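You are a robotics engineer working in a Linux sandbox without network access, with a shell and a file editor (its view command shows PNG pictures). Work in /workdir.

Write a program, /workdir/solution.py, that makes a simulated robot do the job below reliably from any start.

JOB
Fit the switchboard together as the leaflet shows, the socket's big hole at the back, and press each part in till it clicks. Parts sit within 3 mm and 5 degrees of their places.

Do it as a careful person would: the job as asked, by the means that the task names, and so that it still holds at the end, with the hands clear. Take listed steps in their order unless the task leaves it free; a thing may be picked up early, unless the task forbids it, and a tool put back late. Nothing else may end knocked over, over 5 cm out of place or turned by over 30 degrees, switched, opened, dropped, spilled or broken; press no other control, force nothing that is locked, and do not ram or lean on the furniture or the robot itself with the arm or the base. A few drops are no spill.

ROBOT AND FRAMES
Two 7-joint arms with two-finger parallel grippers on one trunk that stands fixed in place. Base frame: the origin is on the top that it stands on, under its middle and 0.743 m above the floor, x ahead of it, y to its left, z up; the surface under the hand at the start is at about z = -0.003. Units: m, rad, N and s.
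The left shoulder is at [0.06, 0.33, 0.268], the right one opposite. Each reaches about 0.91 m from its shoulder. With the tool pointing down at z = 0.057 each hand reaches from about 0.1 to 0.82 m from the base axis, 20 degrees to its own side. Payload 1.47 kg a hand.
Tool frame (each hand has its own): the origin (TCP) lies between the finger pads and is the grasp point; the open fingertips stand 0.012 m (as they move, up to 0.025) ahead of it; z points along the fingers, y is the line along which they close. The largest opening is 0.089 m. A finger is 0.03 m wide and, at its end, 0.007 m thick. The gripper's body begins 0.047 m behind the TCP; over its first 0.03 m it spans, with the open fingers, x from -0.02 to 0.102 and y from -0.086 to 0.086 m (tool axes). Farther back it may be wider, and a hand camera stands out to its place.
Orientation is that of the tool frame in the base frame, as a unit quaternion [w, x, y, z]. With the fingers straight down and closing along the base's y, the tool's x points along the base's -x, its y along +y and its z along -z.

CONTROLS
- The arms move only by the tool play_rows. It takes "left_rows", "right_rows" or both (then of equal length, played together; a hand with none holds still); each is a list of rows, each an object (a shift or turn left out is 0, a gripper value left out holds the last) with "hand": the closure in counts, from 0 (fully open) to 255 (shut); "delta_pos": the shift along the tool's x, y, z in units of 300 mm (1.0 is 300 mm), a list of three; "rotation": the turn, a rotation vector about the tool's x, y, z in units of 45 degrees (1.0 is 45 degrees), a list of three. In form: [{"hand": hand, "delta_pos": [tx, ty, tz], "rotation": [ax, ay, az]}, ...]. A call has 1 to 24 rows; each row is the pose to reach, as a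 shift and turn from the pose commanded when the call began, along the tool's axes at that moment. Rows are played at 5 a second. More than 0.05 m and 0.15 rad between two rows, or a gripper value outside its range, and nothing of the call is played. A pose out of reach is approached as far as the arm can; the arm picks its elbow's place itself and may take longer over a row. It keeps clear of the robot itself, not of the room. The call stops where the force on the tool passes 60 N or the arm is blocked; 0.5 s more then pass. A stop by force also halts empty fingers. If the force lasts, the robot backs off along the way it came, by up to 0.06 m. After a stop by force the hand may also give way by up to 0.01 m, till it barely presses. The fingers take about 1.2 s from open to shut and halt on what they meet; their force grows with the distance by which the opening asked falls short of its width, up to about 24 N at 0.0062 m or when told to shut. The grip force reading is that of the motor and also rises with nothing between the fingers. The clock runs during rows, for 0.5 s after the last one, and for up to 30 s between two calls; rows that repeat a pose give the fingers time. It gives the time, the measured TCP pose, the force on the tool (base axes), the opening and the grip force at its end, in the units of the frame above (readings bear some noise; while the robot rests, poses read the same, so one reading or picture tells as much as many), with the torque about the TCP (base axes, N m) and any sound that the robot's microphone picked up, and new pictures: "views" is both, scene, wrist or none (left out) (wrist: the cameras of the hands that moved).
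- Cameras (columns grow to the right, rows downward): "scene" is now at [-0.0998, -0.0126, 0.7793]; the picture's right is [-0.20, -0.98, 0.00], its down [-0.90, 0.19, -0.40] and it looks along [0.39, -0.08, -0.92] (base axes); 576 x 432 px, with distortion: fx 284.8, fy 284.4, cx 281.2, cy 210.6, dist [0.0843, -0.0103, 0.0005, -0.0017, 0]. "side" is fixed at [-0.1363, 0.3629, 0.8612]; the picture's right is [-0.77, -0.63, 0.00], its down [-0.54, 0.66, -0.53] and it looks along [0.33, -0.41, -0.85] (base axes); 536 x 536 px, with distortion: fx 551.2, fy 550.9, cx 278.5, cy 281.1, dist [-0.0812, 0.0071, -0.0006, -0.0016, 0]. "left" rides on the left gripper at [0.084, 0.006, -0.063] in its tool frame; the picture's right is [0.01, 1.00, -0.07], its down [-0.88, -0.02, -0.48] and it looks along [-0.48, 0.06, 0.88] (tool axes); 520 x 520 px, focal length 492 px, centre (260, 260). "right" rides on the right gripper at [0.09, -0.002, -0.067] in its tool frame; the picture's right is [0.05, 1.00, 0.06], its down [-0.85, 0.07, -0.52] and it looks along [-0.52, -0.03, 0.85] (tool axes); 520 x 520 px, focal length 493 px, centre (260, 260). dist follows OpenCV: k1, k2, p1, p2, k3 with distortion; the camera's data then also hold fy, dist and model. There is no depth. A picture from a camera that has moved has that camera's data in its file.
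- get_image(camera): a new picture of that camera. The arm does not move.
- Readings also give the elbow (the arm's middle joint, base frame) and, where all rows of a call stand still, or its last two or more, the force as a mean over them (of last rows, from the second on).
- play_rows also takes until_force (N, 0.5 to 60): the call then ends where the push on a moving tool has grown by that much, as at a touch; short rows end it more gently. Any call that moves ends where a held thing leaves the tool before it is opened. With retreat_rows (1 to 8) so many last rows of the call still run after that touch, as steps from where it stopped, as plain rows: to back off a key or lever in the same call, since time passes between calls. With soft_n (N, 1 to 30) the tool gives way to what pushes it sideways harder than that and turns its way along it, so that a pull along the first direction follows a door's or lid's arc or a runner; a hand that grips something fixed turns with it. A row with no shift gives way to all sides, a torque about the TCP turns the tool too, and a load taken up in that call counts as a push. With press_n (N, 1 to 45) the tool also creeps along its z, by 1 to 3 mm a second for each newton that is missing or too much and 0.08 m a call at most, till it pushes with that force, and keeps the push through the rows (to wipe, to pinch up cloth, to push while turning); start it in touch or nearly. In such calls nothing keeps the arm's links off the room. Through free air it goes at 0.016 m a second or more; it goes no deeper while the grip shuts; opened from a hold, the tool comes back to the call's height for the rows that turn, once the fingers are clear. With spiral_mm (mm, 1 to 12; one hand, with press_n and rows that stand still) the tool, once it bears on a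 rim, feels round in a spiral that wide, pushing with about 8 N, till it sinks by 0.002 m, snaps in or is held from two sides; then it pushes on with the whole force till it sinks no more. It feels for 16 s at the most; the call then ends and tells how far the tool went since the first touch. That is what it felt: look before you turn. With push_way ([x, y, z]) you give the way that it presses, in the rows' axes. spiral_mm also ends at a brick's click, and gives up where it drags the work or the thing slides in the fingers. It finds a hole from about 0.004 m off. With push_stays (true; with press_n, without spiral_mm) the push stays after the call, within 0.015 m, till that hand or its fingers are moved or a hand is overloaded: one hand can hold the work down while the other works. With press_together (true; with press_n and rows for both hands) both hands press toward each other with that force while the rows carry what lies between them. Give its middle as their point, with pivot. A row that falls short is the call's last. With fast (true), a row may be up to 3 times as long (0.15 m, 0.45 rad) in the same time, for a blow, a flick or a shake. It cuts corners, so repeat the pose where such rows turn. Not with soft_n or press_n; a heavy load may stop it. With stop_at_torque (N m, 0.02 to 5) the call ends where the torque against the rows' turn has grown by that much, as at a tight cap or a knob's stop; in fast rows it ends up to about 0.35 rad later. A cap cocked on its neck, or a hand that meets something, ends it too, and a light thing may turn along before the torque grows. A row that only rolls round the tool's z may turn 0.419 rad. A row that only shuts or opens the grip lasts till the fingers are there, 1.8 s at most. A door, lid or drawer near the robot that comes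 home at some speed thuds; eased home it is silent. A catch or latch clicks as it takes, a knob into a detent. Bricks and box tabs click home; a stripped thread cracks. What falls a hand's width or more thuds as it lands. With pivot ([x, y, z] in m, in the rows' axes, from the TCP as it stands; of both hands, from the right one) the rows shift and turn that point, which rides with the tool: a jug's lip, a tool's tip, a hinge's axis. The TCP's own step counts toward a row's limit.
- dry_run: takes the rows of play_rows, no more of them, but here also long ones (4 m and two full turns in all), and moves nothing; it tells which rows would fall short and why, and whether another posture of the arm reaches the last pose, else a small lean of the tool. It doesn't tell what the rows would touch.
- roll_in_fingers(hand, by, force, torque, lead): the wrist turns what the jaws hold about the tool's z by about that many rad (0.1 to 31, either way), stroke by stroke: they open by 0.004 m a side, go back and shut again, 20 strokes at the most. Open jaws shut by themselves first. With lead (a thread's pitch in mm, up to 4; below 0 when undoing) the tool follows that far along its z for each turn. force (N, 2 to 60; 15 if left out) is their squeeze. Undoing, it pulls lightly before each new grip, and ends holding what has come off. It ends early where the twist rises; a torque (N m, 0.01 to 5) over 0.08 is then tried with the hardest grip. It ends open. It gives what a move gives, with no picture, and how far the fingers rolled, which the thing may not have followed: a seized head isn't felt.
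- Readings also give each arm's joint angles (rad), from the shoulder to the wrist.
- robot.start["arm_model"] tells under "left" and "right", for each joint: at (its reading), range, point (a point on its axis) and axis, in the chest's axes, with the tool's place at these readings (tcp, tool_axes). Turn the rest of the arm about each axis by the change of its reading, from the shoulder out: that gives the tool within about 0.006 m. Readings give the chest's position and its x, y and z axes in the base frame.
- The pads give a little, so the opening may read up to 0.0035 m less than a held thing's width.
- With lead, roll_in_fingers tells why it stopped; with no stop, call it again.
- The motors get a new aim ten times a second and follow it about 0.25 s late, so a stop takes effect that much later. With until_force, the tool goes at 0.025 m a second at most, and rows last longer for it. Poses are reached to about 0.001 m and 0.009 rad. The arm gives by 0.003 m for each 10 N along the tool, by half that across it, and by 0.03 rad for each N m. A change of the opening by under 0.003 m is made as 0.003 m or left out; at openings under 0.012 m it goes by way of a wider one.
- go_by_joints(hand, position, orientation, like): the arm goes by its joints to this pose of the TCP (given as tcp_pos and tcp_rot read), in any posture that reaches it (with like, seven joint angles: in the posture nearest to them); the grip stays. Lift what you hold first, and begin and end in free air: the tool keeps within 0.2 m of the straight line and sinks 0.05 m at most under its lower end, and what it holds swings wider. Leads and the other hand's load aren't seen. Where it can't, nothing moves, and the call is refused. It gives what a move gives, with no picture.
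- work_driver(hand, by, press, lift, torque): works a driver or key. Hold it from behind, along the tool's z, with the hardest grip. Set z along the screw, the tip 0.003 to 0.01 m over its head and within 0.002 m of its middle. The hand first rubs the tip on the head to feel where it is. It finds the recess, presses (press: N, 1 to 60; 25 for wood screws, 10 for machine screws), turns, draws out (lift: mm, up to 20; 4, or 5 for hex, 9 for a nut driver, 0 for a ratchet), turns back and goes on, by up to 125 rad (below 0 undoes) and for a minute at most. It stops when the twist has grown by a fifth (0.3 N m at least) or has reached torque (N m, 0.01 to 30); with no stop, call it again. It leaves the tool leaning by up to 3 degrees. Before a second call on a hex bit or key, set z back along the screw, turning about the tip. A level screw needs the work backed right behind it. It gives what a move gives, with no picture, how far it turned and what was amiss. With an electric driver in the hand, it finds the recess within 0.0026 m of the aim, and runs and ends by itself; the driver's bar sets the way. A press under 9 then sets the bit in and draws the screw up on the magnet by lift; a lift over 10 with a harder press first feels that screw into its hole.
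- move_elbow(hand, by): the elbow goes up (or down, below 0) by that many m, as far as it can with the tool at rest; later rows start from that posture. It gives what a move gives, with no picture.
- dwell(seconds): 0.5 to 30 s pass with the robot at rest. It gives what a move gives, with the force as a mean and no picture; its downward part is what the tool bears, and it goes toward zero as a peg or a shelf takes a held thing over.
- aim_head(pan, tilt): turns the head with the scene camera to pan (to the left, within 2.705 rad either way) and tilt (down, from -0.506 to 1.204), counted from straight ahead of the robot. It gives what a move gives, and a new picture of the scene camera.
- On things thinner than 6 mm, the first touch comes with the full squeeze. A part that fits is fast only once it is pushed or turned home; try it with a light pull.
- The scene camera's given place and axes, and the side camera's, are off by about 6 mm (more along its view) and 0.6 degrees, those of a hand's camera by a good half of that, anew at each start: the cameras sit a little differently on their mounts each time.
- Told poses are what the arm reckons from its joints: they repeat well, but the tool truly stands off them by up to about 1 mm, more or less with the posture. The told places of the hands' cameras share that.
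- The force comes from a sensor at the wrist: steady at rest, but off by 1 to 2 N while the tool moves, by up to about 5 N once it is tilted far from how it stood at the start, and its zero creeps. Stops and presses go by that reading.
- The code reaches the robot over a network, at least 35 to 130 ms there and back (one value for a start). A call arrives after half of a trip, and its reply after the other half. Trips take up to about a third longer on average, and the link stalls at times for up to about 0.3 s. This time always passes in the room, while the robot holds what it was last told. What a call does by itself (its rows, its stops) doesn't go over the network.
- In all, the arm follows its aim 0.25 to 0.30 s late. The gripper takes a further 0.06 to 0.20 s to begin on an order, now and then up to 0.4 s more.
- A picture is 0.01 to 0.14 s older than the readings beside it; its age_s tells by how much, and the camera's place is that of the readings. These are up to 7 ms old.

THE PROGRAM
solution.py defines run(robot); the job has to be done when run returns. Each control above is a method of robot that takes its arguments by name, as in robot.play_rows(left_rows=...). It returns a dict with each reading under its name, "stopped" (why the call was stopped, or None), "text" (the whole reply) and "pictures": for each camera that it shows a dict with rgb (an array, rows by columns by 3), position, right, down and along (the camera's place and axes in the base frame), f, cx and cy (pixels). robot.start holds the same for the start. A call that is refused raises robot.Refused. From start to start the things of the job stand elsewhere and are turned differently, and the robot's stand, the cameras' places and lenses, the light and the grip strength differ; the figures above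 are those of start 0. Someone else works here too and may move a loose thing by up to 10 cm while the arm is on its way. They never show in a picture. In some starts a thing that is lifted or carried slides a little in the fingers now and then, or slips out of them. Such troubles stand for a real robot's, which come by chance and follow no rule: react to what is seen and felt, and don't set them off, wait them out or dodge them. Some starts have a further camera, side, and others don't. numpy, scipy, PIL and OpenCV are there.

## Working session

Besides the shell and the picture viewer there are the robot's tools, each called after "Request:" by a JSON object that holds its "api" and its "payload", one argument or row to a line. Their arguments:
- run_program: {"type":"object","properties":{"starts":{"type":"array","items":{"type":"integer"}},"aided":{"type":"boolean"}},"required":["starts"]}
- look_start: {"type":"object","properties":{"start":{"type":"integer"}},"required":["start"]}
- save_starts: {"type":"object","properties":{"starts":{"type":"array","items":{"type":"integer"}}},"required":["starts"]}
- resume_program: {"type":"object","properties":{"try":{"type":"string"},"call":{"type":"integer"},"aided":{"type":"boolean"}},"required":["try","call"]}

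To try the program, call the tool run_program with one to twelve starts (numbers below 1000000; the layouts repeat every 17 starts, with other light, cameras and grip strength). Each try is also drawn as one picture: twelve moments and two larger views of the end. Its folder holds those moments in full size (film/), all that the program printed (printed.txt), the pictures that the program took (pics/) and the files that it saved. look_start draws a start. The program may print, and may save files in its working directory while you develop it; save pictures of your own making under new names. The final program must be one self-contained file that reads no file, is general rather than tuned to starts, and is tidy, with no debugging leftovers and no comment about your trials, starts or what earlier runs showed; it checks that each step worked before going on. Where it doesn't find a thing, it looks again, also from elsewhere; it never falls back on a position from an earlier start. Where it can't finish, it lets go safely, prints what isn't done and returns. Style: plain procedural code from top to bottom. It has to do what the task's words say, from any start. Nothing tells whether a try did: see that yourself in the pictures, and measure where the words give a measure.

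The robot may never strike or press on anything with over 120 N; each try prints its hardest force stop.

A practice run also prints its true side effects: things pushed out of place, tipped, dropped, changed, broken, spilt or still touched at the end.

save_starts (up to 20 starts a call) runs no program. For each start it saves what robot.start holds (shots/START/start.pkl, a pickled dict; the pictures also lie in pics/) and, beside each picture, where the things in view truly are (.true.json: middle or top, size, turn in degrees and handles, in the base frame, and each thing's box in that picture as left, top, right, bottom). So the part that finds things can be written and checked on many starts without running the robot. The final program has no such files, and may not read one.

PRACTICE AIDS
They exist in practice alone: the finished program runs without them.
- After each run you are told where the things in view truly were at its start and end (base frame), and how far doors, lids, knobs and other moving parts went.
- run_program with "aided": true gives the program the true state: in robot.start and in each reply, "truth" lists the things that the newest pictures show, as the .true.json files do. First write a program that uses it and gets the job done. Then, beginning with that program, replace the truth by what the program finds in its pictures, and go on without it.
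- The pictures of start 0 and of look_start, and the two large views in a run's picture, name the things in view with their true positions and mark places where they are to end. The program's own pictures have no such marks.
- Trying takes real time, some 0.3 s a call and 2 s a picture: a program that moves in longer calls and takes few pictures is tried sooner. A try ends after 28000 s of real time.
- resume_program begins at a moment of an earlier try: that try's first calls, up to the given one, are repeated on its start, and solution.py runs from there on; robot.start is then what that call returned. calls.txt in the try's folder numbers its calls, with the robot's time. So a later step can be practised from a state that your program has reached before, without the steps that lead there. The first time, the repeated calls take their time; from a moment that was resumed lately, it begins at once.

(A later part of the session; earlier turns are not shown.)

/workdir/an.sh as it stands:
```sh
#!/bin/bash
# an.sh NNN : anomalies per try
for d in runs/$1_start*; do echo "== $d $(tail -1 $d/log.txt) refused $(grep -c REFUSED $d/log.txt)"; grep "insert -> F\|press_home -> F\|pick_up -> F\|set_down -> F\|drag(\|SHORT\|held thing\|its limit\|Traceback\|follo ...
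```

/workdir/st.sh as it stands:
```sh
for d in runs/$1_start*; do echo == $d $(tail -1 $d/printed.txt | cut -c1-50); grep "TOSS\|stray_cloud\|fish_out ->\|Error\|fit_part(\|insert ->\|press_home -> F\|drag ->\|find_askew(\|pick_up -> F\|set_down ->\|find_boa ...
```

Request:
{"api": "run_program", "payload": {
  "starts": [85,86,87,88,89,90,91,92,93,94,95,96]
}}

```text
start 85: the program ran to its end; ended at 797 s after 405 calls; force stops 1, the hardest at 62 N; side effects: none; picture: runs/033_start85/film.png
truly, at the start (base frame, m): switchboard back middle [0.183, -0.093, 0.014], turned 93.0 degrees; socket module middle [0.046, -0.096, 0.013], turned -156.0 degrees; switch module middle [0.039, 0.151, 0.009], turned 133.0 degrees; switch module middle [0.254, -0.33, 0.009], turned 23.0 degrees; pilot light module middle [0.204, 0.102, 0.008], turned -133.0 degrees; dimmer module middle [0.248, 0.171, 0.009], turned -90.0 degrees; cover plate middle [0.287, -0.093, 0.002], turned -92.0 degrees; dimmer knob middle [0.338, -0.273, 0.005], turned -95.0 degrees; switchboard leaflet middle [0.509, -0.1, 0.132], turned -92.0 degrees; green ledger middle [0.355, 0.419, 0.021], turned -50.0 degrees
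truly, at the end (base frame, m): switchboard back middle [0.19, -0.087, 0.014], turned 93.0 degrees; socket module middle [0.192, -0.137, 0.026], turned 93.0 degrees; switch module middle [0.189, -0.075, 0.027], turned 93.0 degrees; switch module middle [0.19, -0.1, 0.027], turned 93.0 degrees; pilot light module middle [0.188, -0.05, 0.026], turned 93.0 degrees; dimmer module middle [0.186, -0.026, 0.03], turned 93.0 degrees; cover plate middle [0.19, -0.087, 0.036], turned 93.0 degrees; dimmer knob middle [0.186, -0.026, 0.049], turned -14.0 degrees
The switchboard is fitted together.

start 86: the program ran to its end; ended at 722 s after 357 calls; force stops 0; side effects: none; picture: runs/033_start86/film.png
truly, at the start (base frame, m): switchboard back middle [0.305, -0.21, 0.011], turned -73.0 degrees; socket module middle [0.19, -0.418, 0.01], turned -153.0 degrees; switch module middle [0.371, -0.057, 0.006], turned 77.0 degrees; switch module middle [0.433, -0.401, 0.006], turned 68.0 degrees; pilot light module middle [0.429, 0.047, 0.006], turned 171.0 degrees; dimmer module middle [0.262, 0.019, 0.006], turned -91.0 degrees; cover plate middle [0.414, -0.265, -0.001], turned -94.0 degrees; dimmer knob middle [0.262, -0.379, 0.002], turned -112.0 degrees; switchboard leaflet middle [0.591, -0.105, 0.128], turned -94.0 degrees; black ledger middle [0.32, -0.701, 0.021], turned -134.0 degrees; green ledger middle [0.396, 0.323, 0.021], turned -56.0 degrees
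truly, at the end (base frame, m): switchboard back middle [0.305, -0.21, 0.011], turned -73.0 degrees; socket module middle [0.291, -0.165, 0.022], turned -72.0 degrees; switch module middle [0.301, -0.199, 0.023], turned -72.0 degrees; switch module middle [0.308, -0.222, 0.023], turned -73.0 degrees; pilot light module middle [0.315, -0.245, 0.023], turned -73.0 degrees; dimmer module middle [0.322, -0.267, 0.026], turned -73.0 degrees; cover plate middle [0.305, -0.21, 0.032], turned -72.0 degrees; dimmer knob middle [0.322, -0.267, 0.045], turned 153.0 degrees
The switchboard is fitted together.

start 87: the program ran to its end; ended at 778 s after 375 calls; force stops 2, the hardest at 60 N; side effects: none; picture: runs/033_start87/film.png
truly, at the start (base frame, m): switchboard back middle [0.247, -0.265, 0.01], turned 104.0 degrees; socket module middle [0.231, 0.006, 0.009], turned 26.0 degrees; switch module middle [0.215, -0.068, 0.005], turned 47.0 degrees; switch module middle [0.44, -0.38, 0.005], turned 50.0 degrees; pilot light module middle [0.26, 0.133, 0.005], turned -129.0 degrees; dimmer module middle [0.407, 0.056, 0.005], turned 76.0 degrees; cover plate middle [0.339, -0.095, -0.001], turned -103.0 degrees; dimmer knob middle [0.448, -0.219, 0.001], turned 136.0 degrees; switchboard leaflet middle [0.563, 0.003, 0.125], turned -90.0 degrees; black ledger middle [0.449, -0.565, 0.064], turned -39.0 degrees
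truly, at the end (base frame, m): switchboard back middle [0.248, -0.267, 0.01], turned 105.0 degrees; socket module middle [0.26, -0.313, 0.021], turned 105.0 degrees; switch module middle [0.245, -0.256, 0.022], turned 105.0 degrees; switch module middle [0.251, -0.279, 0.022], turned 105.0 degrees; pilot light module middle [0.24, -0.233, 0.022], turned -75.0 degrees; dimmer module middle [0.233, -0.211, 0.025], turned 105.0 degrees; cover plate middle [0.248, -0.267, 0.03], turned 105.0 degrees; dimmer knob middle [0.233, -0.211, 0.043], turned -176.0 degrees
The switchboard is fitted together.

start 88: the program ran to its end; ended at 745 s after 384 calls; force stops 1, the hardest at 60 N; side effects: none; picture: runs/033_start88/film.png
truly, at the start (base frame, m): switchboard back middle [0.132, 0.152, 0.012], turned -90.0 degrees; socket module middle [0.24, -0.023, 0.011], turned -172.0 degrees; switch module middle [0.126, -0.097, 0.006], turned -107.0 degrees; switch module middle [0.248, -0.291, 0.006], turned -120.0 degrees; pilot light module middle [0.214, 0.139, 0.006], turned -147.0 degrees; dimmer module middle [0.203, -0.161, 0.007], turned 2.0 degrees; cover plate middle [0.355, -0.03, 0.0], turned -85.0 degrees; dimmer knob middle [0.05, -0.227, 0.003], turned -94.0 degrees; switchboard leaflet middle [0.514, -0.034, 0.139], turned -91.0 degrees; green ledger middle [0.355, 0.417, 0.021], turned -96.0 degrees
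truly, at the end (base frame, m): switchboard back middle [0.13, 0.148, 0.012], turned -91.0 degrees; socket module middle [0.131, 0.196, 0.023], turned -91.0 degrees; switch module middle [0.13, 0.16, 0.024], turned -91.0 degrees; switch module middle [0.129, 0.137, 0.024], turned -91.0 degrees; pilot light module middle [0.129, 0.113, 0.023], turned -91.0 degrees; dimmer module middle [0.129, 0.089, 0.027], turned -90.0 degrees; cover plate middle [0.13, 0.148, 0.032], turned -91.0 degrees; dimmer knob middle [0.129, 0.089, 0.045], turned -168.0 degrees
The switchboard is fitted together.

start 89: the program ran to its end; ended at 658 s after 337 calls; force stops 0; side effects: none; picture: runs/033_start89/film.png
truly, at the start (base frame, m): switchboard back middle [0.355, -0.196, 0.01], turned -94.0 degrees; socket module middle [0.263, -0.394, 0.009], turned 9.0 degrees; switch module middle [0.244, -0.257, 0.004], turned 119.0 degrees; switch module middle [0.176, -0.193, 0.004], turned 52.0 degrees; pilot light module middle [0.174, -0.008, 0.004], turned -42.0 degrees; dimmer module middle [0.339, -0.022, 0.005], turned 97.0 degrees; cover plate middle [0.506, -0.111, -0.002], turned 93.0 degrees; dimmer knob middle [0.262, -0.298, 0.001], turned -29.0 degrees; switchboard leaflet middle [0.666, -0.31, 0.121], turned -93.0 degrees; green ledger middle [0.438, 0.319, 0.017], turned -78.0 degrees
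truly, at the end (base frame, m): switchboard back middle [0.355, -0.196, 0.01], turned -94.0 degrees; socket module middle [0.358, -0.147, 0.021], turned -94.0 degrees; switch module middle [0.355, -0.184, 0.022], turned -94.0 degrees; switch module middle [0.354, -0.208, 0.022], turned -94.0 degrees; pilot light module middle [0.352, -0.233, 0.022], turned -94.0 degrees; dimmer module middle [0.351, -0.257, 0.026], turned -94.0 degrees; cover plate middle [0.355, -0.196, 0.031], turned 86.0 degrees; dimmer knob middle [0.351, -0.257, 0.045], turned -171.0 degrees
The switchboard is fitted together.

start 90: the program ran to its end; ended at 717 s after 362 calls; force stops 0; side effects: none; picture: runs/033_start90/film.png
truly, at the start (base frame, m): switchboard back middle [0.286, -0.099, 0.007], turned -156.0 degrees; socket module middle [0.218, 0.153, 0.006], turned -157.0 degrees; switch module middle [0.099, 0.165, 0.002], turned -77.0 degrees; switch module middle [0.418, -0.025, 0.002], turned 73.0 degrees; pilot light module middle [0.437, -0.096, 0.002], turned -95.0 degrees; dimmer module middle [0.253, 0.065, 0.003], turned -99.0 degrees; cover plate middle [0.295, -0.253, -0.004], turned 10.0 degrees; dimmer knob middle [0.299, -0.326, -0.001], turned -151.0 degrees; black ledger middle [0.389, -0.432, 0.017], turned -72.0 degrees; switchboard leaflet middle [0.57, 0.032, 0.121], turned -87.0 degrees
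truly, at the end (base frame, m): switchboard back middle [0.288, -0.099, 0.007], turned -158.0 degrees; socket module middle [0.33, -0.081, 0.018], turned -158.0 degrees; switch module middle [0.298, -0.094, 0.019], turned -158.0 degrees; switch module middle [0.277, -0.103, 0.019], turned -157.0 degrees; pilot light module middle [0.256, -0.112, 0.019], turned -157.0 degrees; dimmer module middle [0.235, -0.12, 0.022], turned -157.0 degrees; cover plate middle [0.288, -0.099, 0.027], turned 22.0 degrees; dimmer knob middle [0.235, -0.12, 0.04], turned -56.0 degrees
The switchboard is fitted together.

start 91: the program ran to its end; ended at 931 s after 463 calls; force stops 0; side effects: none; picture: runs/033_start91/film.png
truly, at the start (base frame, m): switchboard back middle [0.24, -0.142, 0.008], turned -82.0 degrees; socket module middle [0.187, -0.372, 0.007], turned 27.0 degrees; switch module middle [0.408, 0.096, 0.002], turned -85.0 degrees; switch module middle [0.416, -0.327, 0.002], turned 135.0 degrees; pilot light module middle [0.119, -0.161, 0.002], turned 161.0 degrees; dimmer module middle [0.209, 0.025, 0.003], turned 70.0 degrees; cover plate middle [0.326, -0.054, -0.004], turned -85.0 degrees; dimmer knob middle [0.208, -0.279, -0.001], turned -1.0 degrees; switchboard leaflet middle [0.574, -0.065, 0.118], turned -80.0 degrees; black ledger middle [0.437, -0.618, 0.015], turned -87.0 degrees
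truly, at the end (base frame, m): switchboard back middle [0.24, -0.143, 0.008], turned -82.0 degrees; socket module middle [0.233, -0.096, 0.019], turned -82.0 degrees; switch module middle [0.238, -0.132, 0.02], turned -82.0 degrees; switch module middle [0.241, -0.155, 0.02], turned -82.0 degrees; pilot light module middle [0.245, -0.179, 0.02], turned -82.0 degrees; dimmer module middle [0.248, -0.203, 0.023], turned -82.0 degrees; cover plate middle [0.24, -0.143, 0.029], turned -82.0 degrees; dimmer knob middle [0.248, -0.203, 0.042], turned -148.0 degrees
The switchboard is fitted together.

start 92: the program ran to its end; ended at 732 s after 381 calls; force stops 0; side effects: none; picture: runs/033_start92/film.png
truly, at the start (base frame, m): switchboard back middle [0.216, 0.03, 0.014], turned -80.0 degrees; socket module middle [0.26, -0.148, 0.013], turned -141.0 degrees; switch module middle [0.089, -0.003, 0.009], turned -125.0 degrees; switch module middle [0.226, -0.229, 0.009], turned 104.0 degrees; pilot light module middle [0.093, 0.239, 0.009], turned 120.0 degrees; dimmer module middle [0.241, 0.281, 0.009], turned -105.0 degrees; cover plate middle [0.36, -0.055, 0.002], turned -88.0 degrees; dimmer knob middle [0.373, -0.283, 0.005], turned 144.0 degrees; switchboard leaflet middle [0.519, 0.02, 0.123], turned -93.0 degrees; green ledger middle [0.342, 0.473, 0.023], turned -129.0 degrees
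truly, at the end (base frame, m): switchboard back middle [0.216, 0.029, 0.014], turned -80.0 degrees; socket module middle [0.207, 0.078, 0.026], turned -80.0 degrees; switch module middle [0.217, 0.017, 0.027], turned -80.0 degrees; switch module middle [0.214, 0.041, 0.027], turned -80.0 degrees; pilot light module middle [0.223, -0.007, 0.027], turned -80.0 degrees; dimmer module middle [0.227, -0.032, 0.03], turned -79.0 degrees; cover plate middle [0.216, 0.029, 0.036], turned -80.0 degrees; dimmer knob middle [0.227, -0.032, 0.05], turned 8.0 degrees
The switchboard is fitted together.

start 93: the program ran to its end; ended at 1199 s after 619 calls; force stops 0; side effects: none; picture: runs/033_start93/film.png
truly, at the start (base frame, m): switchboard back middle [0.15, -0.031, 0.008], turned -105.0 degrees; socket module middle [0.031, -0.094, 0.007], turned 30.0 degrees; switch module middle [0.237, 0.111, 0.003], turned -93.0 degrees; switch module middle [0.116, -0.218, 0.003], turned -8.0 degrees; pilot light module middle [0.321, 0.204, 0.003], turned -94.0 degrees; dimmer module middle [0.15, 0.21, 0.003], turned -6.0 degrees; cover plate middle [0.329, -0.102, -0.004], turned -87.0 degrees; dimmer knob middle [0.185, -0.258, -0.001], turned 148.0 degrees; switchboard leaflet middle [0.493, -0.072, 0.121], turned -88.0 degrees; green ledger middle [0.342, 0.465, 0.065], turned 104.0 degrees; black ledger middle [0.303, -0.445, 0.065], turned 39.0 degrees
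truly, at the end (base frame, m): switchboard back middle [0.149, -0.032, 0.008], turned -105.0 degrees; socket module middle [0.162, 0.015, 0.019], turned -105.0 degrees; switch module middle [0.152, -0.02, 0.02], turned -105.0 degrees; switch module middle [0.146, -0.043, 0.02], turned -105.0 degrees; pilot light module middle [0.14, -0.067, 0.02], turned -105.0 degrees; dimmer module middle [0.133, -0.09, 0.024], turned -105.0 degrees; cover plate middle [0.149, -0.032, 0.029], turned -105.0 degrees; dimmer knob middle [0.133, -0.09, 0.042], turned 23.0 degrees
The switchboard is fitted together.

start 94: the program ran to its end; ended at 712 s after 363 calls; force stops 0; side effects: none; picture: runs/033_start94/film.png
truly, at the start (base frame, m): switchboard back middle [0.401, -0.335, 0.01], turned 98.0 degrees; socket module middle [0.141, -0.444, 0.009], turned 144.0 degrees; switch module middle [0.277, -0.377, 0.005], turned 19.0 degrees; switch module middle [0.423, -0.615, 0.005], turned -166.0 degrees; pilot light module middle [0.15, -0.129, 0.005], turned 33.0 degrees; dimmer module middle [0.4, -0.122, 0.005], turned 49.0 degrees; cover plate middle [0.498, -0.297, -0.002], turned -91.0 degrees; dimmer knob middle [0.379, -0.528, 0.001], turned 89.0 degrees; green ledger middle [0.484, 0.211, 0.102], turned -133.0 degrees; switchboard leaflet middle [0.663, -0.211, 0.126], turned -95.0 degrees; black ledger middle [0.577, -0.775, 0.102], turned -106.0 degrees
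truly, at the end (base frame, m): switchboard back middle [0.393, -0.336, 0.01], turned 99.0 degrees; socket module middle [0.401, -0.386, 0.022], turned 99.0 degrees; switch module middle [0.394, -0.348, 0.023], turned 99.0 degrees; switch module middle [0.39, -0.324, 0.023], turned 99.0 degrees; pilot light module middle [0.387, -0.299, 0.023], turned 99.0 degrees; dimmer module middle [0.383, -0.274, 0.027], turned 99.0 degrees; cover plate middle [0.393, -0.336, 0.032], turned 99.0 degrees; dimmer knob middle [0.383, -0.274, 0.046], turned -174.0 degrees
The switchboard is fitted together.

start 95: the program ran to its end; ended at 733 s after 372 calls; force stops 0; side effects: none; picture: runs/033_start95/film.png
truly, at the start (base frame, m): switchboard back middle [0.305, -0.083, 0.006], turned -146.0 degrees; socket module middle [0.176, -0.287, 0.005], turned -88.0 degrees; switch module middle [0.116, 0.06, 0.001], turned 89.0 degrees; switch module middle [0.34, -0.258, 0.001], turned -91.0 degrees; pilot light module middle [0.11, -0.07, 0.001], turned 22.0 degrees; dimmer module middle [0.35, 0.09, 0.002], turned -29.0 degrees; cover plate middle [0.434, -0.381, -0.005], turned -82.0 degrees; dimmer knob middle [0.152, -0.089, -0.002], turned 14.0 degrees; switchboard leaflet middle [0.589, -0.007, 0.121], turned -87.0 degrees; black ledger middle [0.472, -0.625, 0.061], turned 3.0 degrees
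truly, at the end (base frame, m): switchboard back middle [0.306, -0.082, 0.006], turned -147.0 degrees; socket module middle [0.345, -0.057, 0.017], turned -147.0 degrees; switch module middle [0.316, -0.076, 0.018], turned -147.0 degrees; switch module middle [0.296, -0.088, 0.018], turned -147.0 degrees; pilot light module middle [0.277, -0.101, 0.018], turned -147.0 degrees; dimmer module middle [0.257, -0.113, 0.021], turned -147.0 degrees; cover plate middle [0.306, -0.082, 0.026], turned -148.0 degrees; dimmer knob middle [0.257, -0.113, 0.039], turned -173.0 degrees
The switchboard is fitted together.

start 96: the program ran to its end; ended at 752 s after 374 calls; force stops 0; side effects: none; picture: runs/033_start96/film.png
truly, at the start (base frame, m): switchboard back middle [0.233, -0.19, 0.014], turned -75.0 degrees; socket module middle [0.217, -0.361, 0.013], turned 124.0 degrees; switch module middle [0.376, 0.202, 0.009], turned -158.0 degrees; switch module middle [0.351, -0.181, 0.009], turned -12.0 degrees; pilot light module middle [0.227, 0.016, 0.009], turned 142.0 degrees; dimmer module middle [0.442, 0.176, 0.009], turned 61.0 degrees; cover plate middle [0.377, -0.004, 0.002], turned 88.0 degrees; dimmer knob middle [0.275, -0.325, 0.005], turned 134.0 degrees; switchboard leaflet middle [0.549, -0.196, 0.133], turned -101.0 degrees; green ledger middle [0.435, 0.421, 0.021], turned -41.0 degrees
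truly, at the end (base frame, m): switchboard back middle [0.234, -0.194, 0.014], turned -75.0 degrees; socket module middle [0.221, -0.147, 0.025], turned -75.0 degrees; switch module middle [0.237, -0.205, 0.026], turned -74.0 degrees; switch module middle [0.231, -0.182, 0.026], turned -75.0 degrees; pilot light module middle [0.243, -0.229, 0.026], turned -75.0 degrees; dimmer module middle [0.249, -0.252, 0.03], turned -74.0 degrees; cover plate middle [0.234, -0.194, 0.035], turned 105.0 degrees; dimmer knob middle [0.249, -0.252, 0.049], turned -57.0 degrees
The switchboard is fitted together.
```

```bash
cd /workdir && ./an.sh 033 70 10; ./st.sh 033 500
```

```text
== runs/033_start85 [405 797] real 1059 cpu 135 refused 1
[287 580] follow_board F;[287 580] press_home F;[303 614] bear 51 [-2. 1.8 6.5] F [-1. 1. 6.] gap 45.1 the force on th;[305 623] !  {}  13 (right hand): the held thing lef [0.1813, -0.0888,;[305 623] bear 1 [ 0.5 -0.1 3.4] F [-0. -0. 2.] gap 48.3 the held thin;[309 627] follow_board F;[309 627] press_home F;
== runs/033_start86 [357 722] real 1002 cpu 135 refused 0
[125 290] !  {}  3 (right hand): the held thing left [0.3004, -0.2052,;[125 290] bear 36 [ 0.3 -3. 5.5] F [ 1. -1. 4.] gap 15.9 the held thin;[129 302] !  {}  3 (right hand): the held thing left [0.3035, -0.2042,;[149 335] insert F;[243 500] !  {}  3 (right hand): the held thing left [0.3127, -0.2508,;[300 599] !  {'uf': 5}  13 (right hand): the held thing lef snap [0.30;[304 618] insert F;
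== runs/033_start87 [375 778] real 1048 cpu 123 refused 0
[168 364] bear 35 [ 1.6 -0.4 0.4] F [ 2. -1. 2.] gap 19.3 * the force ;[192 406] insert F;[257 534] pick_up F;[307 633] bear 34 [1.3 1.1 0.5] F [1. 0. 1.] gap 10.4 * the force on t;
== runs/033_start88 [384 745] real 963 cpu 103 refused 0
[165 330] bear 35 [ 2.9 -0.1 -0.3] F [ 2. -1. 3.] gap 15.7 * the force;[336 637] !  {}  3 (right hand): the held thing left [0.1288, 0.1461, ;
== runs/033_start89 [337 658] real 878 cpu 111 refused 1

== runs/033_start90 [362 717] real 1000 cpu 149 refused 1

== runs/033_start91 [463 930] real 1316 cpu 336 refused 7
[93 212] pick_up F;[108 240] press_home F;[259 568] !  {}  3 (right hand): the held thing left [0.2395, -0.1624,;
== runs/033_start92 [381 732] real 950 cpu 112 refused 3
[83 192] !  {}  5 (right hand): the held thing left [0.2059, 0.0761, 0;[83 192] bear -0 [ 1.6 -0.5 0.2] F [-0. 1. 0.] gap 16.4 the held thing;
== runs/033_start93 [619 1199] real 1371 cpu 255 refused 2
[66 157] SHORT row 14 (row 14: the arm would meet the robot's body; sh;[67 158] pick_up F;[126 271] pick_up F;[145 306] press_home F;[230 458] SHORT row 5 (row 5: the arm would meet the robot's body; sho;[231 459] pick_up F;[245 484] press_home F;[265 531] SHORT row 6 (row 6: the arm would meet the robot's body; sho;[266 532] pick_up F;[280 560] press_home F;
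== runs/033_start94 [363 712] real 995 cpu 119 refused 1
[166 348] !  {}  3 (right hand): the held thing left [0.3925, -0.3169,;[175 361] work_at F;[175 361] pick_up F;
== runs/033_start95 [372 733] real 1041 cpu 120 refused 4
[254 503] !  {}  11 (left hand): the held thing left [0.2704, -0.1049,;[254 503] bear -0 [-0.1 -0.5 0.6] F [-0. 0. 1.] gap 15.5 the held thin;
== runs/033_start96 [374 752] real 967 cpu 120 refused 0
[328 664] !  {}  10 (right hand): the held thing lef snap [0.2335, -0.;[328 664] bear 26 [ 0.6 -1.9 1.3] F [1. 0. 6.] gap 41.2 * the held thi;
== runs/033_start85 The switchboard is fitted together.
48 #(socket);72 insert:T;85 #(switch);104 set_down:T;131 insert:T;144 #(switch);164 insert:T;177 #(pilot light);197 insert:T;210 #(dimmer);229 set_down:T;249 insert:T;262 #(cover);283 insert:T;287 press_home:F;309 press_home:F;326 find_askew(cover);341 askew 5 0.88 [ 0.191 -0.094 0.036] tilt 3;356 insert:T;369 #(knob);388 insert:T;

== runs/033_start86 The switchboard is fitted together.
58 #(socket);82 insert:T;95 #(switch);116 insert:T;133 #(switch);149 insert:F;157 set_down:T;180 insert:T;193 #(pilot light);212 set_down:T;233 insert:T;247 #(dimmer);268 insert:T;283 #(cover);304 insert:F;314 #(knob);339 insert:T;

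== runs/033_start87 The switchboard is fitted together.
46 #(socket);64 insert:T;78 #(switch);106 insert:T;127 #(switch);158 insert:T;173 #(pilot light);192 insert:F;200 set_down:T;228 insert:T;242 #(dimmer);257 pick_up:F;292 insert:T;312 #(cover);333 insert:T;337 #(knob);357 insert:T;

== runs/033_start88 The switchboard is fitted together.
47 #(socket);65 insert:T;79 #(switch);99 set_down:T;120 insert:T;135 #(switch);156 insert:T;170 #(pilot light);195 set_down:T;225 insert:T;239 #(dimmer);265 set_down:T;290 insert:T;305 #(cover);325 insert:T;340 #(knob);365 insert:T;

== runs/033_start89 The switchboard is fitted together.
46 #(socket);65 insert:T;77 #(switch);100 insert:T;112 #(switch);136 set_down:T;160 insert:T;171 #(pilot light);190 set_down:T;210 insert:T;222 #(dimmer);241 set_down:T;262 insert:T;273 #(cover);293 insert:T;297 #(knob);321 insert:T;

== runs/033_start90 The switchboard is fitted together.
71 #(socket);93 insert:T;106 #(switch);125 set_down:T;152 insert:T;164 #(switch);185 insert:T;199 #(pilot light);224 set_down:T;250 insert:T;263 #(dimmer);283 insert:T;295 #(cover);320 insert:T;324 #(knob);343 insert:T;

== runs/033_start91 The switchboard is fitted together.
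52 #(socket);70 insert:T;84 #(switch);93 pick_up:F;108 press_home:F;124 find_askew(switch);141 askew 5 -0.03 [ 0.258 -0.109 -0.03 ] tilt 61;157 askew 5 -0.03 [ 0.261 -0.104 -0.023] tilt 61;172 askew 5 0.13 [ 0.265 -0.114 0.013] tilt 86;207 insert:T;223 #(switch);247 insert:T;263 #(pilot light);286 set_down:T;317 insert:T;337 #(dimmer);365 insert:T;387 #(cover);411 insert:T;424 #(knob);448 insert:T;

== runs/033_start92 The switchboard is fitted together.
49 #(socket);72 insert:T;87 #(switch);113 set_down:T;138 insert:T;152 #(switch);173 set_down:T;196 insert:T;210 #(pilot light);237 insert:T;251 #(dimmer);276 set_down:T;300 insert:T;314 #(cover);333 insert:T;346 #(knob);365 insert:T;

== runs/033_start93 The switchboard is fitted together.
49 #(socket);67 pick_up:F;105 insert:T;118 #(switch);126 pick_up:F;145 press_home:F;181 set_down:T;205 insert:T;219 #(switch);231 pick_up:F;245 press_home:F;266 pick_up:F;280 press_home:F;308 pick_up:F;342 pick_up:F;363 press_home:F;393 set_down:T;419 insert:T;432 #(pilot light);452 set_down:T;476 insert:T;489 #(dimmer);510 set_down:T;536 insert:T;549 #(cover);574 insert:T;583 #(knob);602 insert:T;

== runs/033_start94 The switchboard is fitted together.
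50 #(socket);75 insert:T;90 #(switch);116 insert:T;131 #(switch);153 insert:T;170 #(pilot light);175 pick_up:F;203 set_down:T;229 insert:T;243 #(dimmer);270 insert:T;284 #(cover);310 insert:T;325 #(knob);344 insert:T;

== runs/033_start95 The switchboard is fitted together.
56 #(socket);74 insert:T;87 #(switch);112 set_down:T;138 insert:T;151 #(switch);182 insert:T;196 #(pilot light);218 set_down:T;245 insert:T;258 #(dimmer);285 insert:T;299 #(cover);318 insert:T;332 #(knob);355 insert:T;

== runs/033_start96 The switchboard is fitted together.
50 #(socket);68 insert:T;81 #(switch);105 set_down:T;130 insert:T;143 #(switch);166 set_down:T;192 insert:T;205 #(pilot light);230 insert:T;249 #(dimmer);275 insert:T;294 #(cover);319 insert:T;333 #(knob);358 insert:T;
```

```bash
cd /workdir && wc src/*.py && cat src/l_work.py
```

```text
   72   239  1870 src/a_head.py
   61   426  2973 src/b_kin.py
  108   843  5663 src/c_shapes.py
  176   987  8223 src/d_body.py
  223  1257 10312 src/e_motion.py
  111   612  5297 src/f_views.py
  207  1392 10847 src/g_fit.py
  178  1300  9961 src/h_find.py
   81   521  4502 src/i_room.py
  348  1994 16474 src/j_survey.py
  121   885  6598 src/k_plan.py
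  327  1702 14454 src/l_work.py
 2013 12158 97174 total
# ---------------------------------------------------------------- handling the parts

LOOKING_GAP = 0.06
WORKING_LEANS = (0, 0.35, -0.35, 0.65, -0.52, 0.9)

# In mm above its seat: where a part meets what it fits into, where it has surely entered, and where it stands safely.
DEPTHS = {"cover": (12, 6.5, 4), "knob": (8.5, 4, 4)} | dict.fromkeys(CAPS, (CAP_FOOT, 16, 9.5))


def in_seat(part):
    return part["pose"] is not None and apart(part["pose"], seat_of(part))[0] < 0.03


def doubt_all():
    for part in others_than(assembly()):
        if not in_seat(part):
            forget(part)


def take_hold(hand, part, grip):
    world["held"][hand] = {"part": part, "grip": grip, "in_hand": inverse(tool_pose(hand)) @ part["pose"]}


def let_go(hand):
    held, world["held"][hand] = world["held"][hand], None
    set_gap(hand, held["grip"]["opening"])
    withdraw(hand, working_poses(tool_pose(hand), in_seat(held["part"]))[0])


def check_hold(hand, view):
    """Measure how the part sits in the fingers; tells whether it is still there."""
    held, tool = world["held"][hand], tool_pose(hand)
    part = held["part"]
    doubt, axes = (KNOB_IN_HAND, part["pose"][:3, :3]) if part["kind"] == "knob" else (IN_HAND, tool[:3, :3])
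    if holds(hand) and (track(view, [part], doubt, axes) or track(view, [part], np.multiply(IN_HAND, 3), axes)):
        held["in_hand"] = inverse(tool) @ part["pose"]
    return holds(hand)


def is_right_way_round(view, part):
    """Whether a close picture bears out which way round the part was thought to be."""
    if part["kind"] == "knob" and shows_wrong_end(view, part):
        part["pose"] = end_for_end(part)
        return False
    turned = dict(part, pose=part["pose"] @ frame(turn=np.pi * Z))
    return (len(alike(part["kind"], part["pose"])) > 1
            or fit([view], [part], ON_TABLE)[1] > fit([view], [turned], ON_TABLE)[1])


def pick_up(part, move):
    """Take a part from where it rests; tells whether the hand has it."""
    grip, hand = move["grip"], move["grip"]["hand"]
    part["pose"] = move["from"]
    if not work_at(hand, move["posture"], grip["opening"]):
        return False
    view, axes = take_view(hand), world["board"]["pose"][:3, :3]
    if not (track(view, [part], IN_SEAT if in_seat(part) else ON_TABLE, axes) and is_right_way_round(view, part)):
        forget(part)
        return False
    hover, tool = working_poses(part["pose"] @ grip["tool"], in_seat(part))
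    slide(hand, between(hover, tool, 0.15))
    if lower(hand, tool) > 0.004:
        doubt_all()
    else:
        set_gap(hand, grip["width"] - 0.012)
        take_hold(hand, part, grip)
    return withdraw(hand, hover) and holds(hand)


def carry_over(hand, targets, seated):
    """Bring the held part over one of the poses and tell which; None if that fails."""
    held = world["held"][hand]
    options = [(hand, working_poses(target @ inverse(held["in_hand"]), seated)) for target in targets]
    chosen = approach(options, held["grip"]["opening"], assembly() * seated)
    return chosen[1][1] @ held["in_hand"] if chosen and holds(hand) else None


def set_down(hand, *targets):
    """Put the held part on the table in one of the poses; tells whether it was let go there."""
    held, target = world["held"][hand], carry_over(hand, targets, False)
    if target is None or not check_hold(hand, take_view(hand)):
        return False
    hover, tool = working_poses(shifted(target, -MM * Z) @ inverse(held["in_hand"]), False)
    slide(hand, between(hover, tool, 0.15))
    if lower(hand, tool, 4) > 0.007:
        withdraw(hand, hover)
        doubt_all()
        return False
    held["part"]["pose"] = target
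    let_go(hand)
    return True


def has_slipped(held):
    """Whether the fingertips have strayed from where they were to hold the part."""
    corners, slip = held["grip"]["corners"], inverse(held["grip"]["tool"] @ held["in_hand"])
    return np.linalg.norm(carry(slip, corners) - corners, axis=1).max() > 0.004


def feel_in(hand, tool, kind):
    """Lower the held part toward its seat, feeling for the way in; tells how far above it the part ends."""
    _, entered, safe = np.multiply(DEPTHS[kind], MM * world["scale"])
    height = lower(hand, tool, step=0.002)
    if safe < height < entered:
        lower(hand, tool, 20, MM)
    elif height > entered and kind not in CAPS:
        slide(hand, world["aim"][hand], still=1, press_n=9, spiral_mm=3, push_way=(-tool[2, :3]).tolist())
    return tool_pose(hand)[2, 3] - tool[2, 3]


def insert(hand, target):
    """Set the held part into its seat; tells whether it was let go there."""
    held, on_board = world["held"][hand], inverse(world["board"]["pose"]) @ target
    part = held["part"]
    rim, entered, _ = np.multiply(DEPTHS[part["kind"]], MM * world["scale"])
    if carry_over(hand, [target], True) is None:
        return False
    for aside in (0 * X, 0 * X, X, -X):
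        view = take_view(hand)
        if not check_hold(hand, view) or has_slipped(held) or not follow_board(view, [part]):
            return False
        tool = world["board"]["pose"] @ frame(1.5 * MM * aside) @ on_board @ inverse(held["in_hand"])
        slide(hand, shifted(tool, (rim + 0.016) * Z), 0.01, still=1)
        if feel_in(hand, tool, part["kind"]) < entered:
            let_go(hand)
            return True
        withdraw(hand, shifted(tool, (rim + 0.02) * Z))
    return False


def put_down_here(hand):
    if holds(hand):
        lower(hand, shifted(tool_pose(hand), (world["table"] - tool_pose(hand)[2, 3]) * Z))
    if world["held"][hand]:
        let_go(hand)


def empty(hand):
    """Put what the hand holds on a free spot of the table."""
    held = world["held"][hand]
    if holds(hand):
        part = held["part"]
        for spot, _ in free_spots(part, seat_of(part)):
            poses = [pose for yaw, tilt in itertools.product(COMPASS, RESTS[part["kind"]])
                     for pose in alike(part["kind"], resting(part["kind"], spot, yaw, tilt))]
            if holds(hand):
                set_down(hand, *(pose for pose in poses if lean_cost(part, pose, held["grip"], False) < np.inf))
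    put_down_here(hand)


def height_in_seat(view, part):
    """How far the picture shows a part to stand above its seat; None if it isn't there."""
    on_seat = inverse(seat_of(part)) @ part["pose"]
    if follow_board(view):
        part["pose"] = seat_of(part) @ on_seat
        if track(view, [part], IN_SEAT, world["board"]["pose"][:3, :3]) and is_over_seat(part):
            return max(part["pose"][2, 3] - seat_of(part)[2, 3], 0)
    forget(part)
    return None


def on_fingertips(spot, yaw, lean, gap):
    """The tool pose in which the fingertips rest on a spot; leaning, they do so by their lower corners."""
    return tool_down(spot, yaw, lean) @ frame(np.sign(lean) * FINGER_HALF_WIDTH * X - tip_reach(gap) * Z)


def drag(part):
    """Draw a part that can't be gripped where it lies toward open ground, with the fingertips on its top."""
    top, gap = np.r_[foot_of(part)[:2], corners_of(part)[:, 2].max()], pressing_gap(part)
    obstacles = part_boxes([part]) + STAND_BOXES[1:]

    def room_along(way):
        path = np.c_[foot_of(part) + np.outer([0.5, 1], way), np.zeros(2)][:, None]
        from_robot = ball_gaps(path, np.vstack([MAST_BALLS, COLUMN_BALLS])) - 0.03
        return np.min([box_gaps(path, obstacles), room_gaps(path + [0, 0, 0.02, 0]), from_robot], axis=0).sum()

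    ways = sorted((0.05 * frame(turn=yaw * Z)[:3, 0] for yaw in COMPASS), key=room_along, reverse=True)
    touches = [on_fingertips(top, yaw, lean, gap) for yaw in COMPASS for lean in WORKING_LEANS]
    for way in [] if in_seat(part) else ways[:4]:
        options = [(hand, working_poses(touch, False) + [shifted(touch, way)]) for hand in HANDS for touch in touches]
        chosen = approach(options, gap, [part])
        if chosen:
            hand, (hover, touch, _) = chosen
            slide(hand, between(hover, touch, 0.6), still=1)
            lower(hand, shifted(touch, -0.008 * Z), 2, MM)
            slide(hand, shifted(tool_pose(hand), way), 0.005, press_n=3, push_way=(-touch[2, :3]).tolist())
            return withdraw(hand, shifted(hover, way))
    world["barred"].clear()
    return False


def rough_grips(part):
    """Ways to pinch a part however it lies, the deepest and narrowest first: each an opening with tool poses."""
    pinches, outline, lowest = [], outline_of(part), world["table"] + 0.003
    for yaw in np.arange(36) * np.pi / 36:
        middle = frame(outline.mean(0), yaw * Z)
        along, across, _ = carry(inverse(middle), outline).T
        low, high = np.percentile(across[np.abs(along) < 0.02], [0, 100])
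        if high - low < FULL_GAP - 0.02:
            pinches.append((high - low, yaw, *carry(middle, (low + high) / 2 * Y)))
    for sink, asides, pinch in itertools.product((0.009, 0.002, -0.005), ([0], [-0.012, 0.012]), sorted(pinches)):
        width, yaw, x, y, z = pinch
        tips = [tool_down([x, y, max(z - sink, lowest + FINGER_HALF_WIDTH * abs(lean))], yaw + side, lean)
                for side in (0, np.pi) for lean in WORKING_LEANS[:4]]
        yield width + 0.016, [pose @ frame([aside, 0, -tip_reach(width)]) for pose in tips for aside in asides]


def fish_out(part):
    """Grab a part anyhow and put it down on open ground; tells whether there was a way to try that."""
    raised = foot_of(part)[2] > world["table"] + 0.005
    tries = ((approach([(hand, working_poses(tool, raised)) for hand in HANDS for tool in tools], gap, [part]), gap)
             for gap, tools in rough_grips(part))
    chosen, gap = next((one for one in tries if one[0]), (None, None))
    if not chosen:
        return False
    hand, (hover, tool) = chosen
    lower(hand, tool)
    set_gap(hand, 0)
    take_hold(hand, part, {"width": max(gap_now(hand), 0.012), "opening": gap})
    withdraw(hand, hover)
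    for spot, _ in free_spots(part, seat_of(part)):
        targets = [frame([*spot, world["table"]], yaw * Z) @ shifted(part["pose"], -foot_of(part)) for yaw in COMPASS]
        if not holds(hand) or carry_over(hand, targets, False) is not None:
            break
    put_down_here(hand)
    forget(part)
    return True


def pressing_gap(part):
    return {"knob": 0, "cover": 0.046 * world["scale"]}.get(part["kind"], 0.016)


def pressing_poses(part, lean):
    """The tool poses in which the fingertips rest on the seated part."""
    kind = part["kind"]
    top = CAP_TOP * MM if kind == "dimmer" else SHAPES[kind]["corners"][:, 2].max()
    spot = [0.006 * (PINCHES[kind] is NARROW_PINCHES and not lean), 0, top * world["scale"]]
    yaws = COMPASS if kind in ("knob", "socket") else (0, np.pi)
    return [seat_of(part) @ on_fingertips(spot, yaw, lean, pressing_gap(part)) for yaw in yaws]


def push_in(hand, tool, clicks):
    """Push the fingertips down to a pose, harder and harder till there is a click; tells whether they met anything."""
    idle = push_now(hand)
    height = lower(hand, shifted(tool, -0.003 * Z), 5, 0.002)
    for force in (16, 26, 35, 43, 50, 52):
        if world["clicks"] == clicks and height > -0.006:
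            height = bear_down(hand, tool, idle + force)
    bear_down(hand, tool, idle)
    withdraw(hand, shifted(tool, HOVER * Z))
    return height > -0.006


def press_home(part, clicks):
    """Press a part that stands in its seat till it clicks, three times at most; tells whether it is seen to be home."""
    tries = (approach([(hand, working_poses(pose)) for hand in HANDS for pose in pressing_poses(part, lean)],
                      LOOKING_GAP, assembly() + [part]) for lean in WORKING_LEANS)
    hand, poses = next(filter(None, tries), (None, None))
    if not hand:
        return False
    on_board = inverse(world["board"]["pose"]) @ poses[1]
    highest = (DEPTHS[part["kind"]][1] + 1) * MM * world["scale"]
    for attempt in range(4):
        height = height_in_seat(take_view(hand), part)
        if height is None or height > highest:
            return False
        if height < 0.0035 and (world["clicks"] > clicks or attempt == 3):
            part.update(fitted=True, clicked=world["clicks"] > clicks, pose=seat_of(part))
            return True
        tool, highest = world["board"]["pose"] @ on_board, max(height - 0.002, 0.005)
        set_gap(hand, pressing_gap(part))
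        slide(hand, shifted(tool, (height + 0.012) * Z), 0.01, still=1)
        if not push_in(hand, tool, clicks if height < 0.0035 else world["clicks"]):
            forget(part)
            return False
        set_gap(hand, LOOKING_GAP)
        if world["clicks"] > clicks:
            part["pose"] = seat_of(part)
    return False


def advance(part, clicks):
    """Take the next step toward having a part fitted; tells whether it went as planned."""
    move = next_move(part, seat_of(part))
    if not move:
        return fish_out(part) or drag(part)
    if not pick_up(part, move):
        return False
    if not move["seats"]:
        return set_down(move["grip"]["hand"], move["to"])
    return insert(move["grip"]["hand"], move["to"]) and press_home(part, clicks)


def fit_part(part):
    """Bring a part into its seat, by way of the table where the grip has to change, and press it home."""
    clicks = world["clicks"]
    for _ in range(24):
        if not in_seat(part):
            forget(part)
        find_missing()
        if part["pose"] is None:
            part["pose"] = seat_of(part)  # The one place left where it can be, which the fingertips will tell.
            return press_home(part, clicks)
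        if not advance(part, clicks):
            for hand in HANDS:
                empty(hand)
            view = find_board()
            if not view:
                return False
            look_in_seat(view, part)
            if in_seat(part) and any(apart(pose, seat_of(part))[1] < 0.3 for pose in alike(part["kind"], part["pose"])):
                press_home(part, clicks)
        if part.get("fitted"):
            return True
    return False


def run(robot):
    begin(robot)
    if survey():
        all(fit_part(part) for part in world["parts"][1:])
    for hand in HANDS:
        park(hand)
    undone = [part["kind"] + (" (in place, but no click was heard)" if part.get("fitted") else "")
              for part in world["parts"][1:] if not part.get("clicked")]
    print("Not fitted: " + ", ".join(undone) if undone else "The switchboard is fitted together.")
```

```bash
cd /workdir && cat lg.sh && ./lg.sh 033_start93 116 182 150
```

```text
#!/bin/bash
# lg.sh run first_call last_call
awk -v a=$2 -v b=$3 '{n=substr($1,2)+0} n>=a && n<=b' runs/$1/log.txt | grep -v "search\|fit_part ->\|look(.*view\|pick_up(\|-> True" | sed 's/stopped in row \([0-9]*\) ([a-z]* hand):/r\1/; s/play_rows //; s/the force on the to*/F/; s/  */ /g; s/until_force/uf/' | cut -c1-${4:-150}
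[118 258] track v23 board 1 m0.74 mm [-0.2 -0. 0. ] deg [ 0. 0. -0.] 
[118 258] track v23 socket 1 m0.94 mm [-0.2 0.3 0.7] deg [ 0. -0.2 0.3] 
[118 258] height_in_seat(view23, socket) -> 0.0007
[118 258] fit_part(switch)
[122 263] track v24 pilot light 1 m0.85 mm [-0.3 0.9 0. ] deg [-0. -0. -0.] 
[122 263] adopt swi:[0.236 0.111]/0.71/82
[122 263] next_move(switch, [ 0.1531 -0.0191 0.0047]) -> move(right n2 w41 lean -28/55 to [0.25 0.12])
[126 271] track v25 switch 1 m0.05 mm [-1. -2.2 -0. ] deg [ 0. -0. -0.5] FAIL
[126 271] pick_up -> False
[126 271] find_board()
[130 277] track v26 board 2 m0.92 mm [-0. -0. 0.] deg [0. 0. 0.] 
[130 277] find_board -> view26
[130 277] look_in_seat(view26, switch)
[130 277] look_in_seat -> None
[130 277] press_home(switch, 1)
[139 292] track v27 board 2 m0.95 mm [-1.3 -0.3 0.2] deg [0. 0. 0.] 
[139 292] track v27 switch 1 m0.59 mm [0.5 0.3 5.8] deg [-0.6 5.8 -0.1] 
[139 292] height_in_seat(view27, switch) -> 0.0042
[142 300] lower(left, [ 0.1511 -0.0253 0.0633], 5, 0.0020) -> 0.0004
[143 302] bear 16 [-4.3 -2.6 -9.9] F [-0. -0. 0.] gap 16.0 
[144 304] bear -0 [-0.2 0.1 -9.6] F [ 0. -0. -1.] gap 16.0 
[145 306] push_in(left, [ 0.1511 -0.0253 0.0663], 1) -> False
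[145 306] press_home -> False
[149 310] adopt swi:None
[152 314] adopt swi:None
[155 318] track v30 cover 1 m0.93 mm [-1.3 -1.1 0.6] deg [0. 0. 0.] 
[155 318] adopt swi:None
[158 324] track v31 switch 1 m0.93 mm [-2. -0.5 0.1] deg [-0. 0. -0.1] 
[158 324] adopt swi:None
[161 329] adopt swi:[0.314 0.138]/0.79/82
[161 329] next_move(switch, [ 0.1525 -0.0199 0.0049]) -> move(right n2 w41 lean -28/55 to [0.25 0.12])
[169 348] track v33 switch 1 m0.89 mm [-1.4 -0.8 0.5] deg [ 0. -0. -0.3] 
[171 352] lower(right, [0.3139 0.1589 0.0249]) -> -0.0001
[173 355] set_down(right, [ 0.25 0.12 -0.0079])
[177 362] track v34 switch 1 m0.87 mm [-0.2 0.4 -0.4] deg [ 0.3 -0.1 0.1] 
[179 367] lower(right, [0.2591 0.1034 0.0284], 4) -> 0.0007
```

```bash
cd /workdir && ./lg.sh 033_start93 217 395 130 | grep -v "find_board\|look_in_seat(\|adopt swi:None"
```

```text
[219 442] track v39 board 2 m0.95 mm [0.2 1.3 0. ] deg [0. 0. 0.1] 
[219 442] track v39 switch 1 m0.89 mm [-0.5 -0.2 0.4] deg [0.3 1.4 0. ] 
[219 442] height_in_seat(view39, switch) -> 0.0005
[219 442] fit_part(switch)
[223 447] track v40 knob 1 m0.96 mm [-1.8 -0.3 -0. ] deg [ 0. 0. -0.] 
[223 447] adopt swi:[ 0.115 -0.219]/0.76/82
[223 447] next_move(switch, [ 0.1464 -0.0422 0.0049]) -> move(left n2 w41 lean -28/-28 to [ 0.23 -0.1 ])
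[228 456] track v41 switch 1 m0.88 mm [ 0.5 -1. 0.8] deg [-0. 0. 0.1] 
[230 458] SHORT row 5 (row 5: the arm would meet the robot's body; short by 0.004 m and 0.0 rad)
[230 458] lower(left, [ 0.114 -0.2189 0.0221]) -> 0.0298
[231 459] pick_up -> False
[235 464] track v42 board 3 m0.97 mm [ 0. -0. 0.] deg [ 0. 0. -0.] 
[235 464] look_in_seat -> None
[235 464] press_home(switch, 2)
[239 472] track v43 board 3 m0.94 mm [-0.4 -0.6 -0. ] deg [ 0. 0. -0.1] 
[239 472] track v43 switch 1 m0.76 mm [-0.1 -1.3 -0.3] deg [ 2. 0.3 -0.1] 
[239 472] height_in_seat(view43, switch) -> 0
[242 478] lower(left, [ 0.145 -0.0458 0.0638], 5, 0.0020) -> 0.0002
[243 481] bear 16 [-3.1 -2.4 -9.3] F [ 1. -1. 5.] gap 15.6 
[244 482] bear -0 [-2.2 -0.5 -9.9] F [ 1. -1. 0.] gap 16.0 
[245 484] push_in(left, [ 0.145 -0.0458 0.0668], 2) -> False
[245 484] press_home -> False
[258 514] adopt swi:[ 0.114 -0.219]/0.68/82 pil:[0.32 0.203]/0.90/82 dim:[0.15 0.209]/0.70/82 cov:[ 0.327 -0.104]/0.80/0 kno:[ 0.1
[258 514] next_move(switch, [ 0.1459 -0.0427 0.005 ]) -> move(left n2 w41 lean 28/28 to [ 0.23 -0.1 ])
[263 528] track v48 switch 1 m0.88 mm [-0.2 0.4 0.3] deg [ 0. -0. 0.] 
[265 531] SHORT row 6 (row 6: the arm would meet the robot's body; short by 0.006 m and 0.0 rad)
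[265 531] lower(left, [ 0.1155 -0.219 0.0217]) -> 0.0284
[266 532] pick_up -> False
[270 536] track v49 board 3 m0.97 mm [-0. -0. 0.] deg [ 0. 0. -0.] 
[270 536] look_in_seat -> None
[270 536] press_home(switch, 2)
[274 548] track v50 board 3 m0.92 mm [-0.2 0.1 -0.2] deg [0. 0. 0.] 
[274 548] track v50 switch 1 m0.61 mm [-0.2 0.5 -4.2] deg [-0.9 -4.9 0.1] 
[274 548] height_in_seat(view50, switch) -> 0
[277 555] lower(left, [ 0.1452 -0.0457 0.0638], 5, 0.0020) -> 0.0003
[278 557] bear 15 [-3.2 -2. -9.1] F [ 2. -1. 4.] gap 16.3 
[279 559] bear -1 [ -2.1 -0.6 -10.1] F [ 1. -1. 0.] gap 16.0 
[280 560] push_in(left, [ 0.1452 -0.0457 0.0668], 2) -> False
[280 560] press_home -> False
[296 598] adopt swi:[ 0.115 -0.218]/0.91/82 pil:[0.32 0.203]/0.89/82 dim:[0.15 0.208]/0.70/82 cov:[ 0.328 -0.103]/0.92/0 kno:[ 0.1
[296 598] next_move(switch, [ 0.146 -0.0426 0.005 ]) -> move(right n2 w41 lean 28/28 to [0.25 0.02])
[305 619] track v56 switch 1 m0.84 mm [0.2 0.7 0.2] deg [-0. -0. -0.2] 
[307 622] SHORT row 6 (row 6: the arm would meet the robot's body; short by 0.004 m and 0.0 rad)
[307 622] lower(right, [ 0.1164 -0.2183 0.0216]) -> 0.0273
[308 623] pick_up -> False
[314 633] track v57 board 3 m0.90 mm [ 0. -0. 0.1] deg [ 0. 0. -0.] 
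[314 633] look_in_seat -> None
[327 660] adopt swi:[ 0.116 -0.218]/0.90/82 pil:[0.32 0.205]/0.85/82 dim:None cov:[ 0.329 -0.101]/0.82/0 kno:[ 0.185 -0.257]/0.60/
[332 670] adopt swi:[ 0.116 -0.218]/0.90/82 pil:[0.32 0.205]/0.85/82 dim:[0.15 0.211]/0.77/82 cov:[ 0.329 -0.101]/0.82/0 kno:[ 0.1
[332 670] next_move(switch, [ 0.1468 -0.0412 0.0052]) -> move(right n2 w41 lean -28/-28 to [ 0.29 -0.28])
[339 689] track v63 switch 1 m0.81 mm [0.5 0.3 0.2] deg [ 0. -0. 0.2] 
[341 692] SHORT row 6 (row 6: the arm would meet the robot's body; short by 0.005 m and 0.0 rad)
[341 692] lower(right, [ 0.1164 -0.2182 0.0217]) -> 0.0273
[342 693] pick_up -> False
[348 702] track v64 board 3 m0.92 mm [-0. -0. 0.] deg [0. 0. 0.] 
[348 702] look_in_seat -> None
[348 702] press_home(switch, 2)
[357 721] track v65 board 3 m0.92 mm [-1.4 -1.3 -0.2] deg [0. 0. 0.] 
[357 721] track v65 switch 1 m0.60 mm [-0.8 0.7 4.8] deg [-1. -8.4 -0. ] 
[357 721] height_in_seat(view65, switch) -> 0
[360 727] lower(left, [ 0.1452 -0.0459 0.0639], 5, 0.0020) -> -0.0001
[361 729] bear 16 [-3.1 -1.8 -9.4] F [ 1. -0. 4.] gap 15.6 
[362 731] bear -0 [ -1.6 0.3 -10. ] F [ 0. -1. -0.] gap 15.6 
[363 732] push_in(left, [ 0.1452 -0.0459 0.0669], 2) -> False
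[363 732] press_home -> False
[376 760] adopt swi:[ 0.115 -0.219]/0.63/82 pil:[0.32 0.203]/0.89/82 dim:[0.15 0.208]/0.66/82 cov:[ 0.328 -0.104]/0.71/0 kno:[ 0.1
[376 760] next_move(switch, [ 0.146 -0.0428 0.0051]) -> move(left n2 w41 lean 55/55 to [0.25 0.02])
[381 774] track v70 switch 1 m0.87 mm [0.1 0.2 0.3] deg [-0. -0. 0.] 
[383 778] lower(left, [ 0.1303 -0.2212 0.0194]) -> -0.0005
[385 781] set_down(left, [0.25 0.02 0.001])
[389 791] track v71 switch 1 m0.93 mm [ 1.5 0.1 -1.1] deg [-0. -1.9 0.1] 
[391 795] ! {'uf': 4} r13 F [0.2495, 0.0196, 0.0189] [-0.6, -0.2, 0.4] 0.041 
[391 795] lower(left, [0.2499 0.0205 0.0171], 4) -> 0.0018
```

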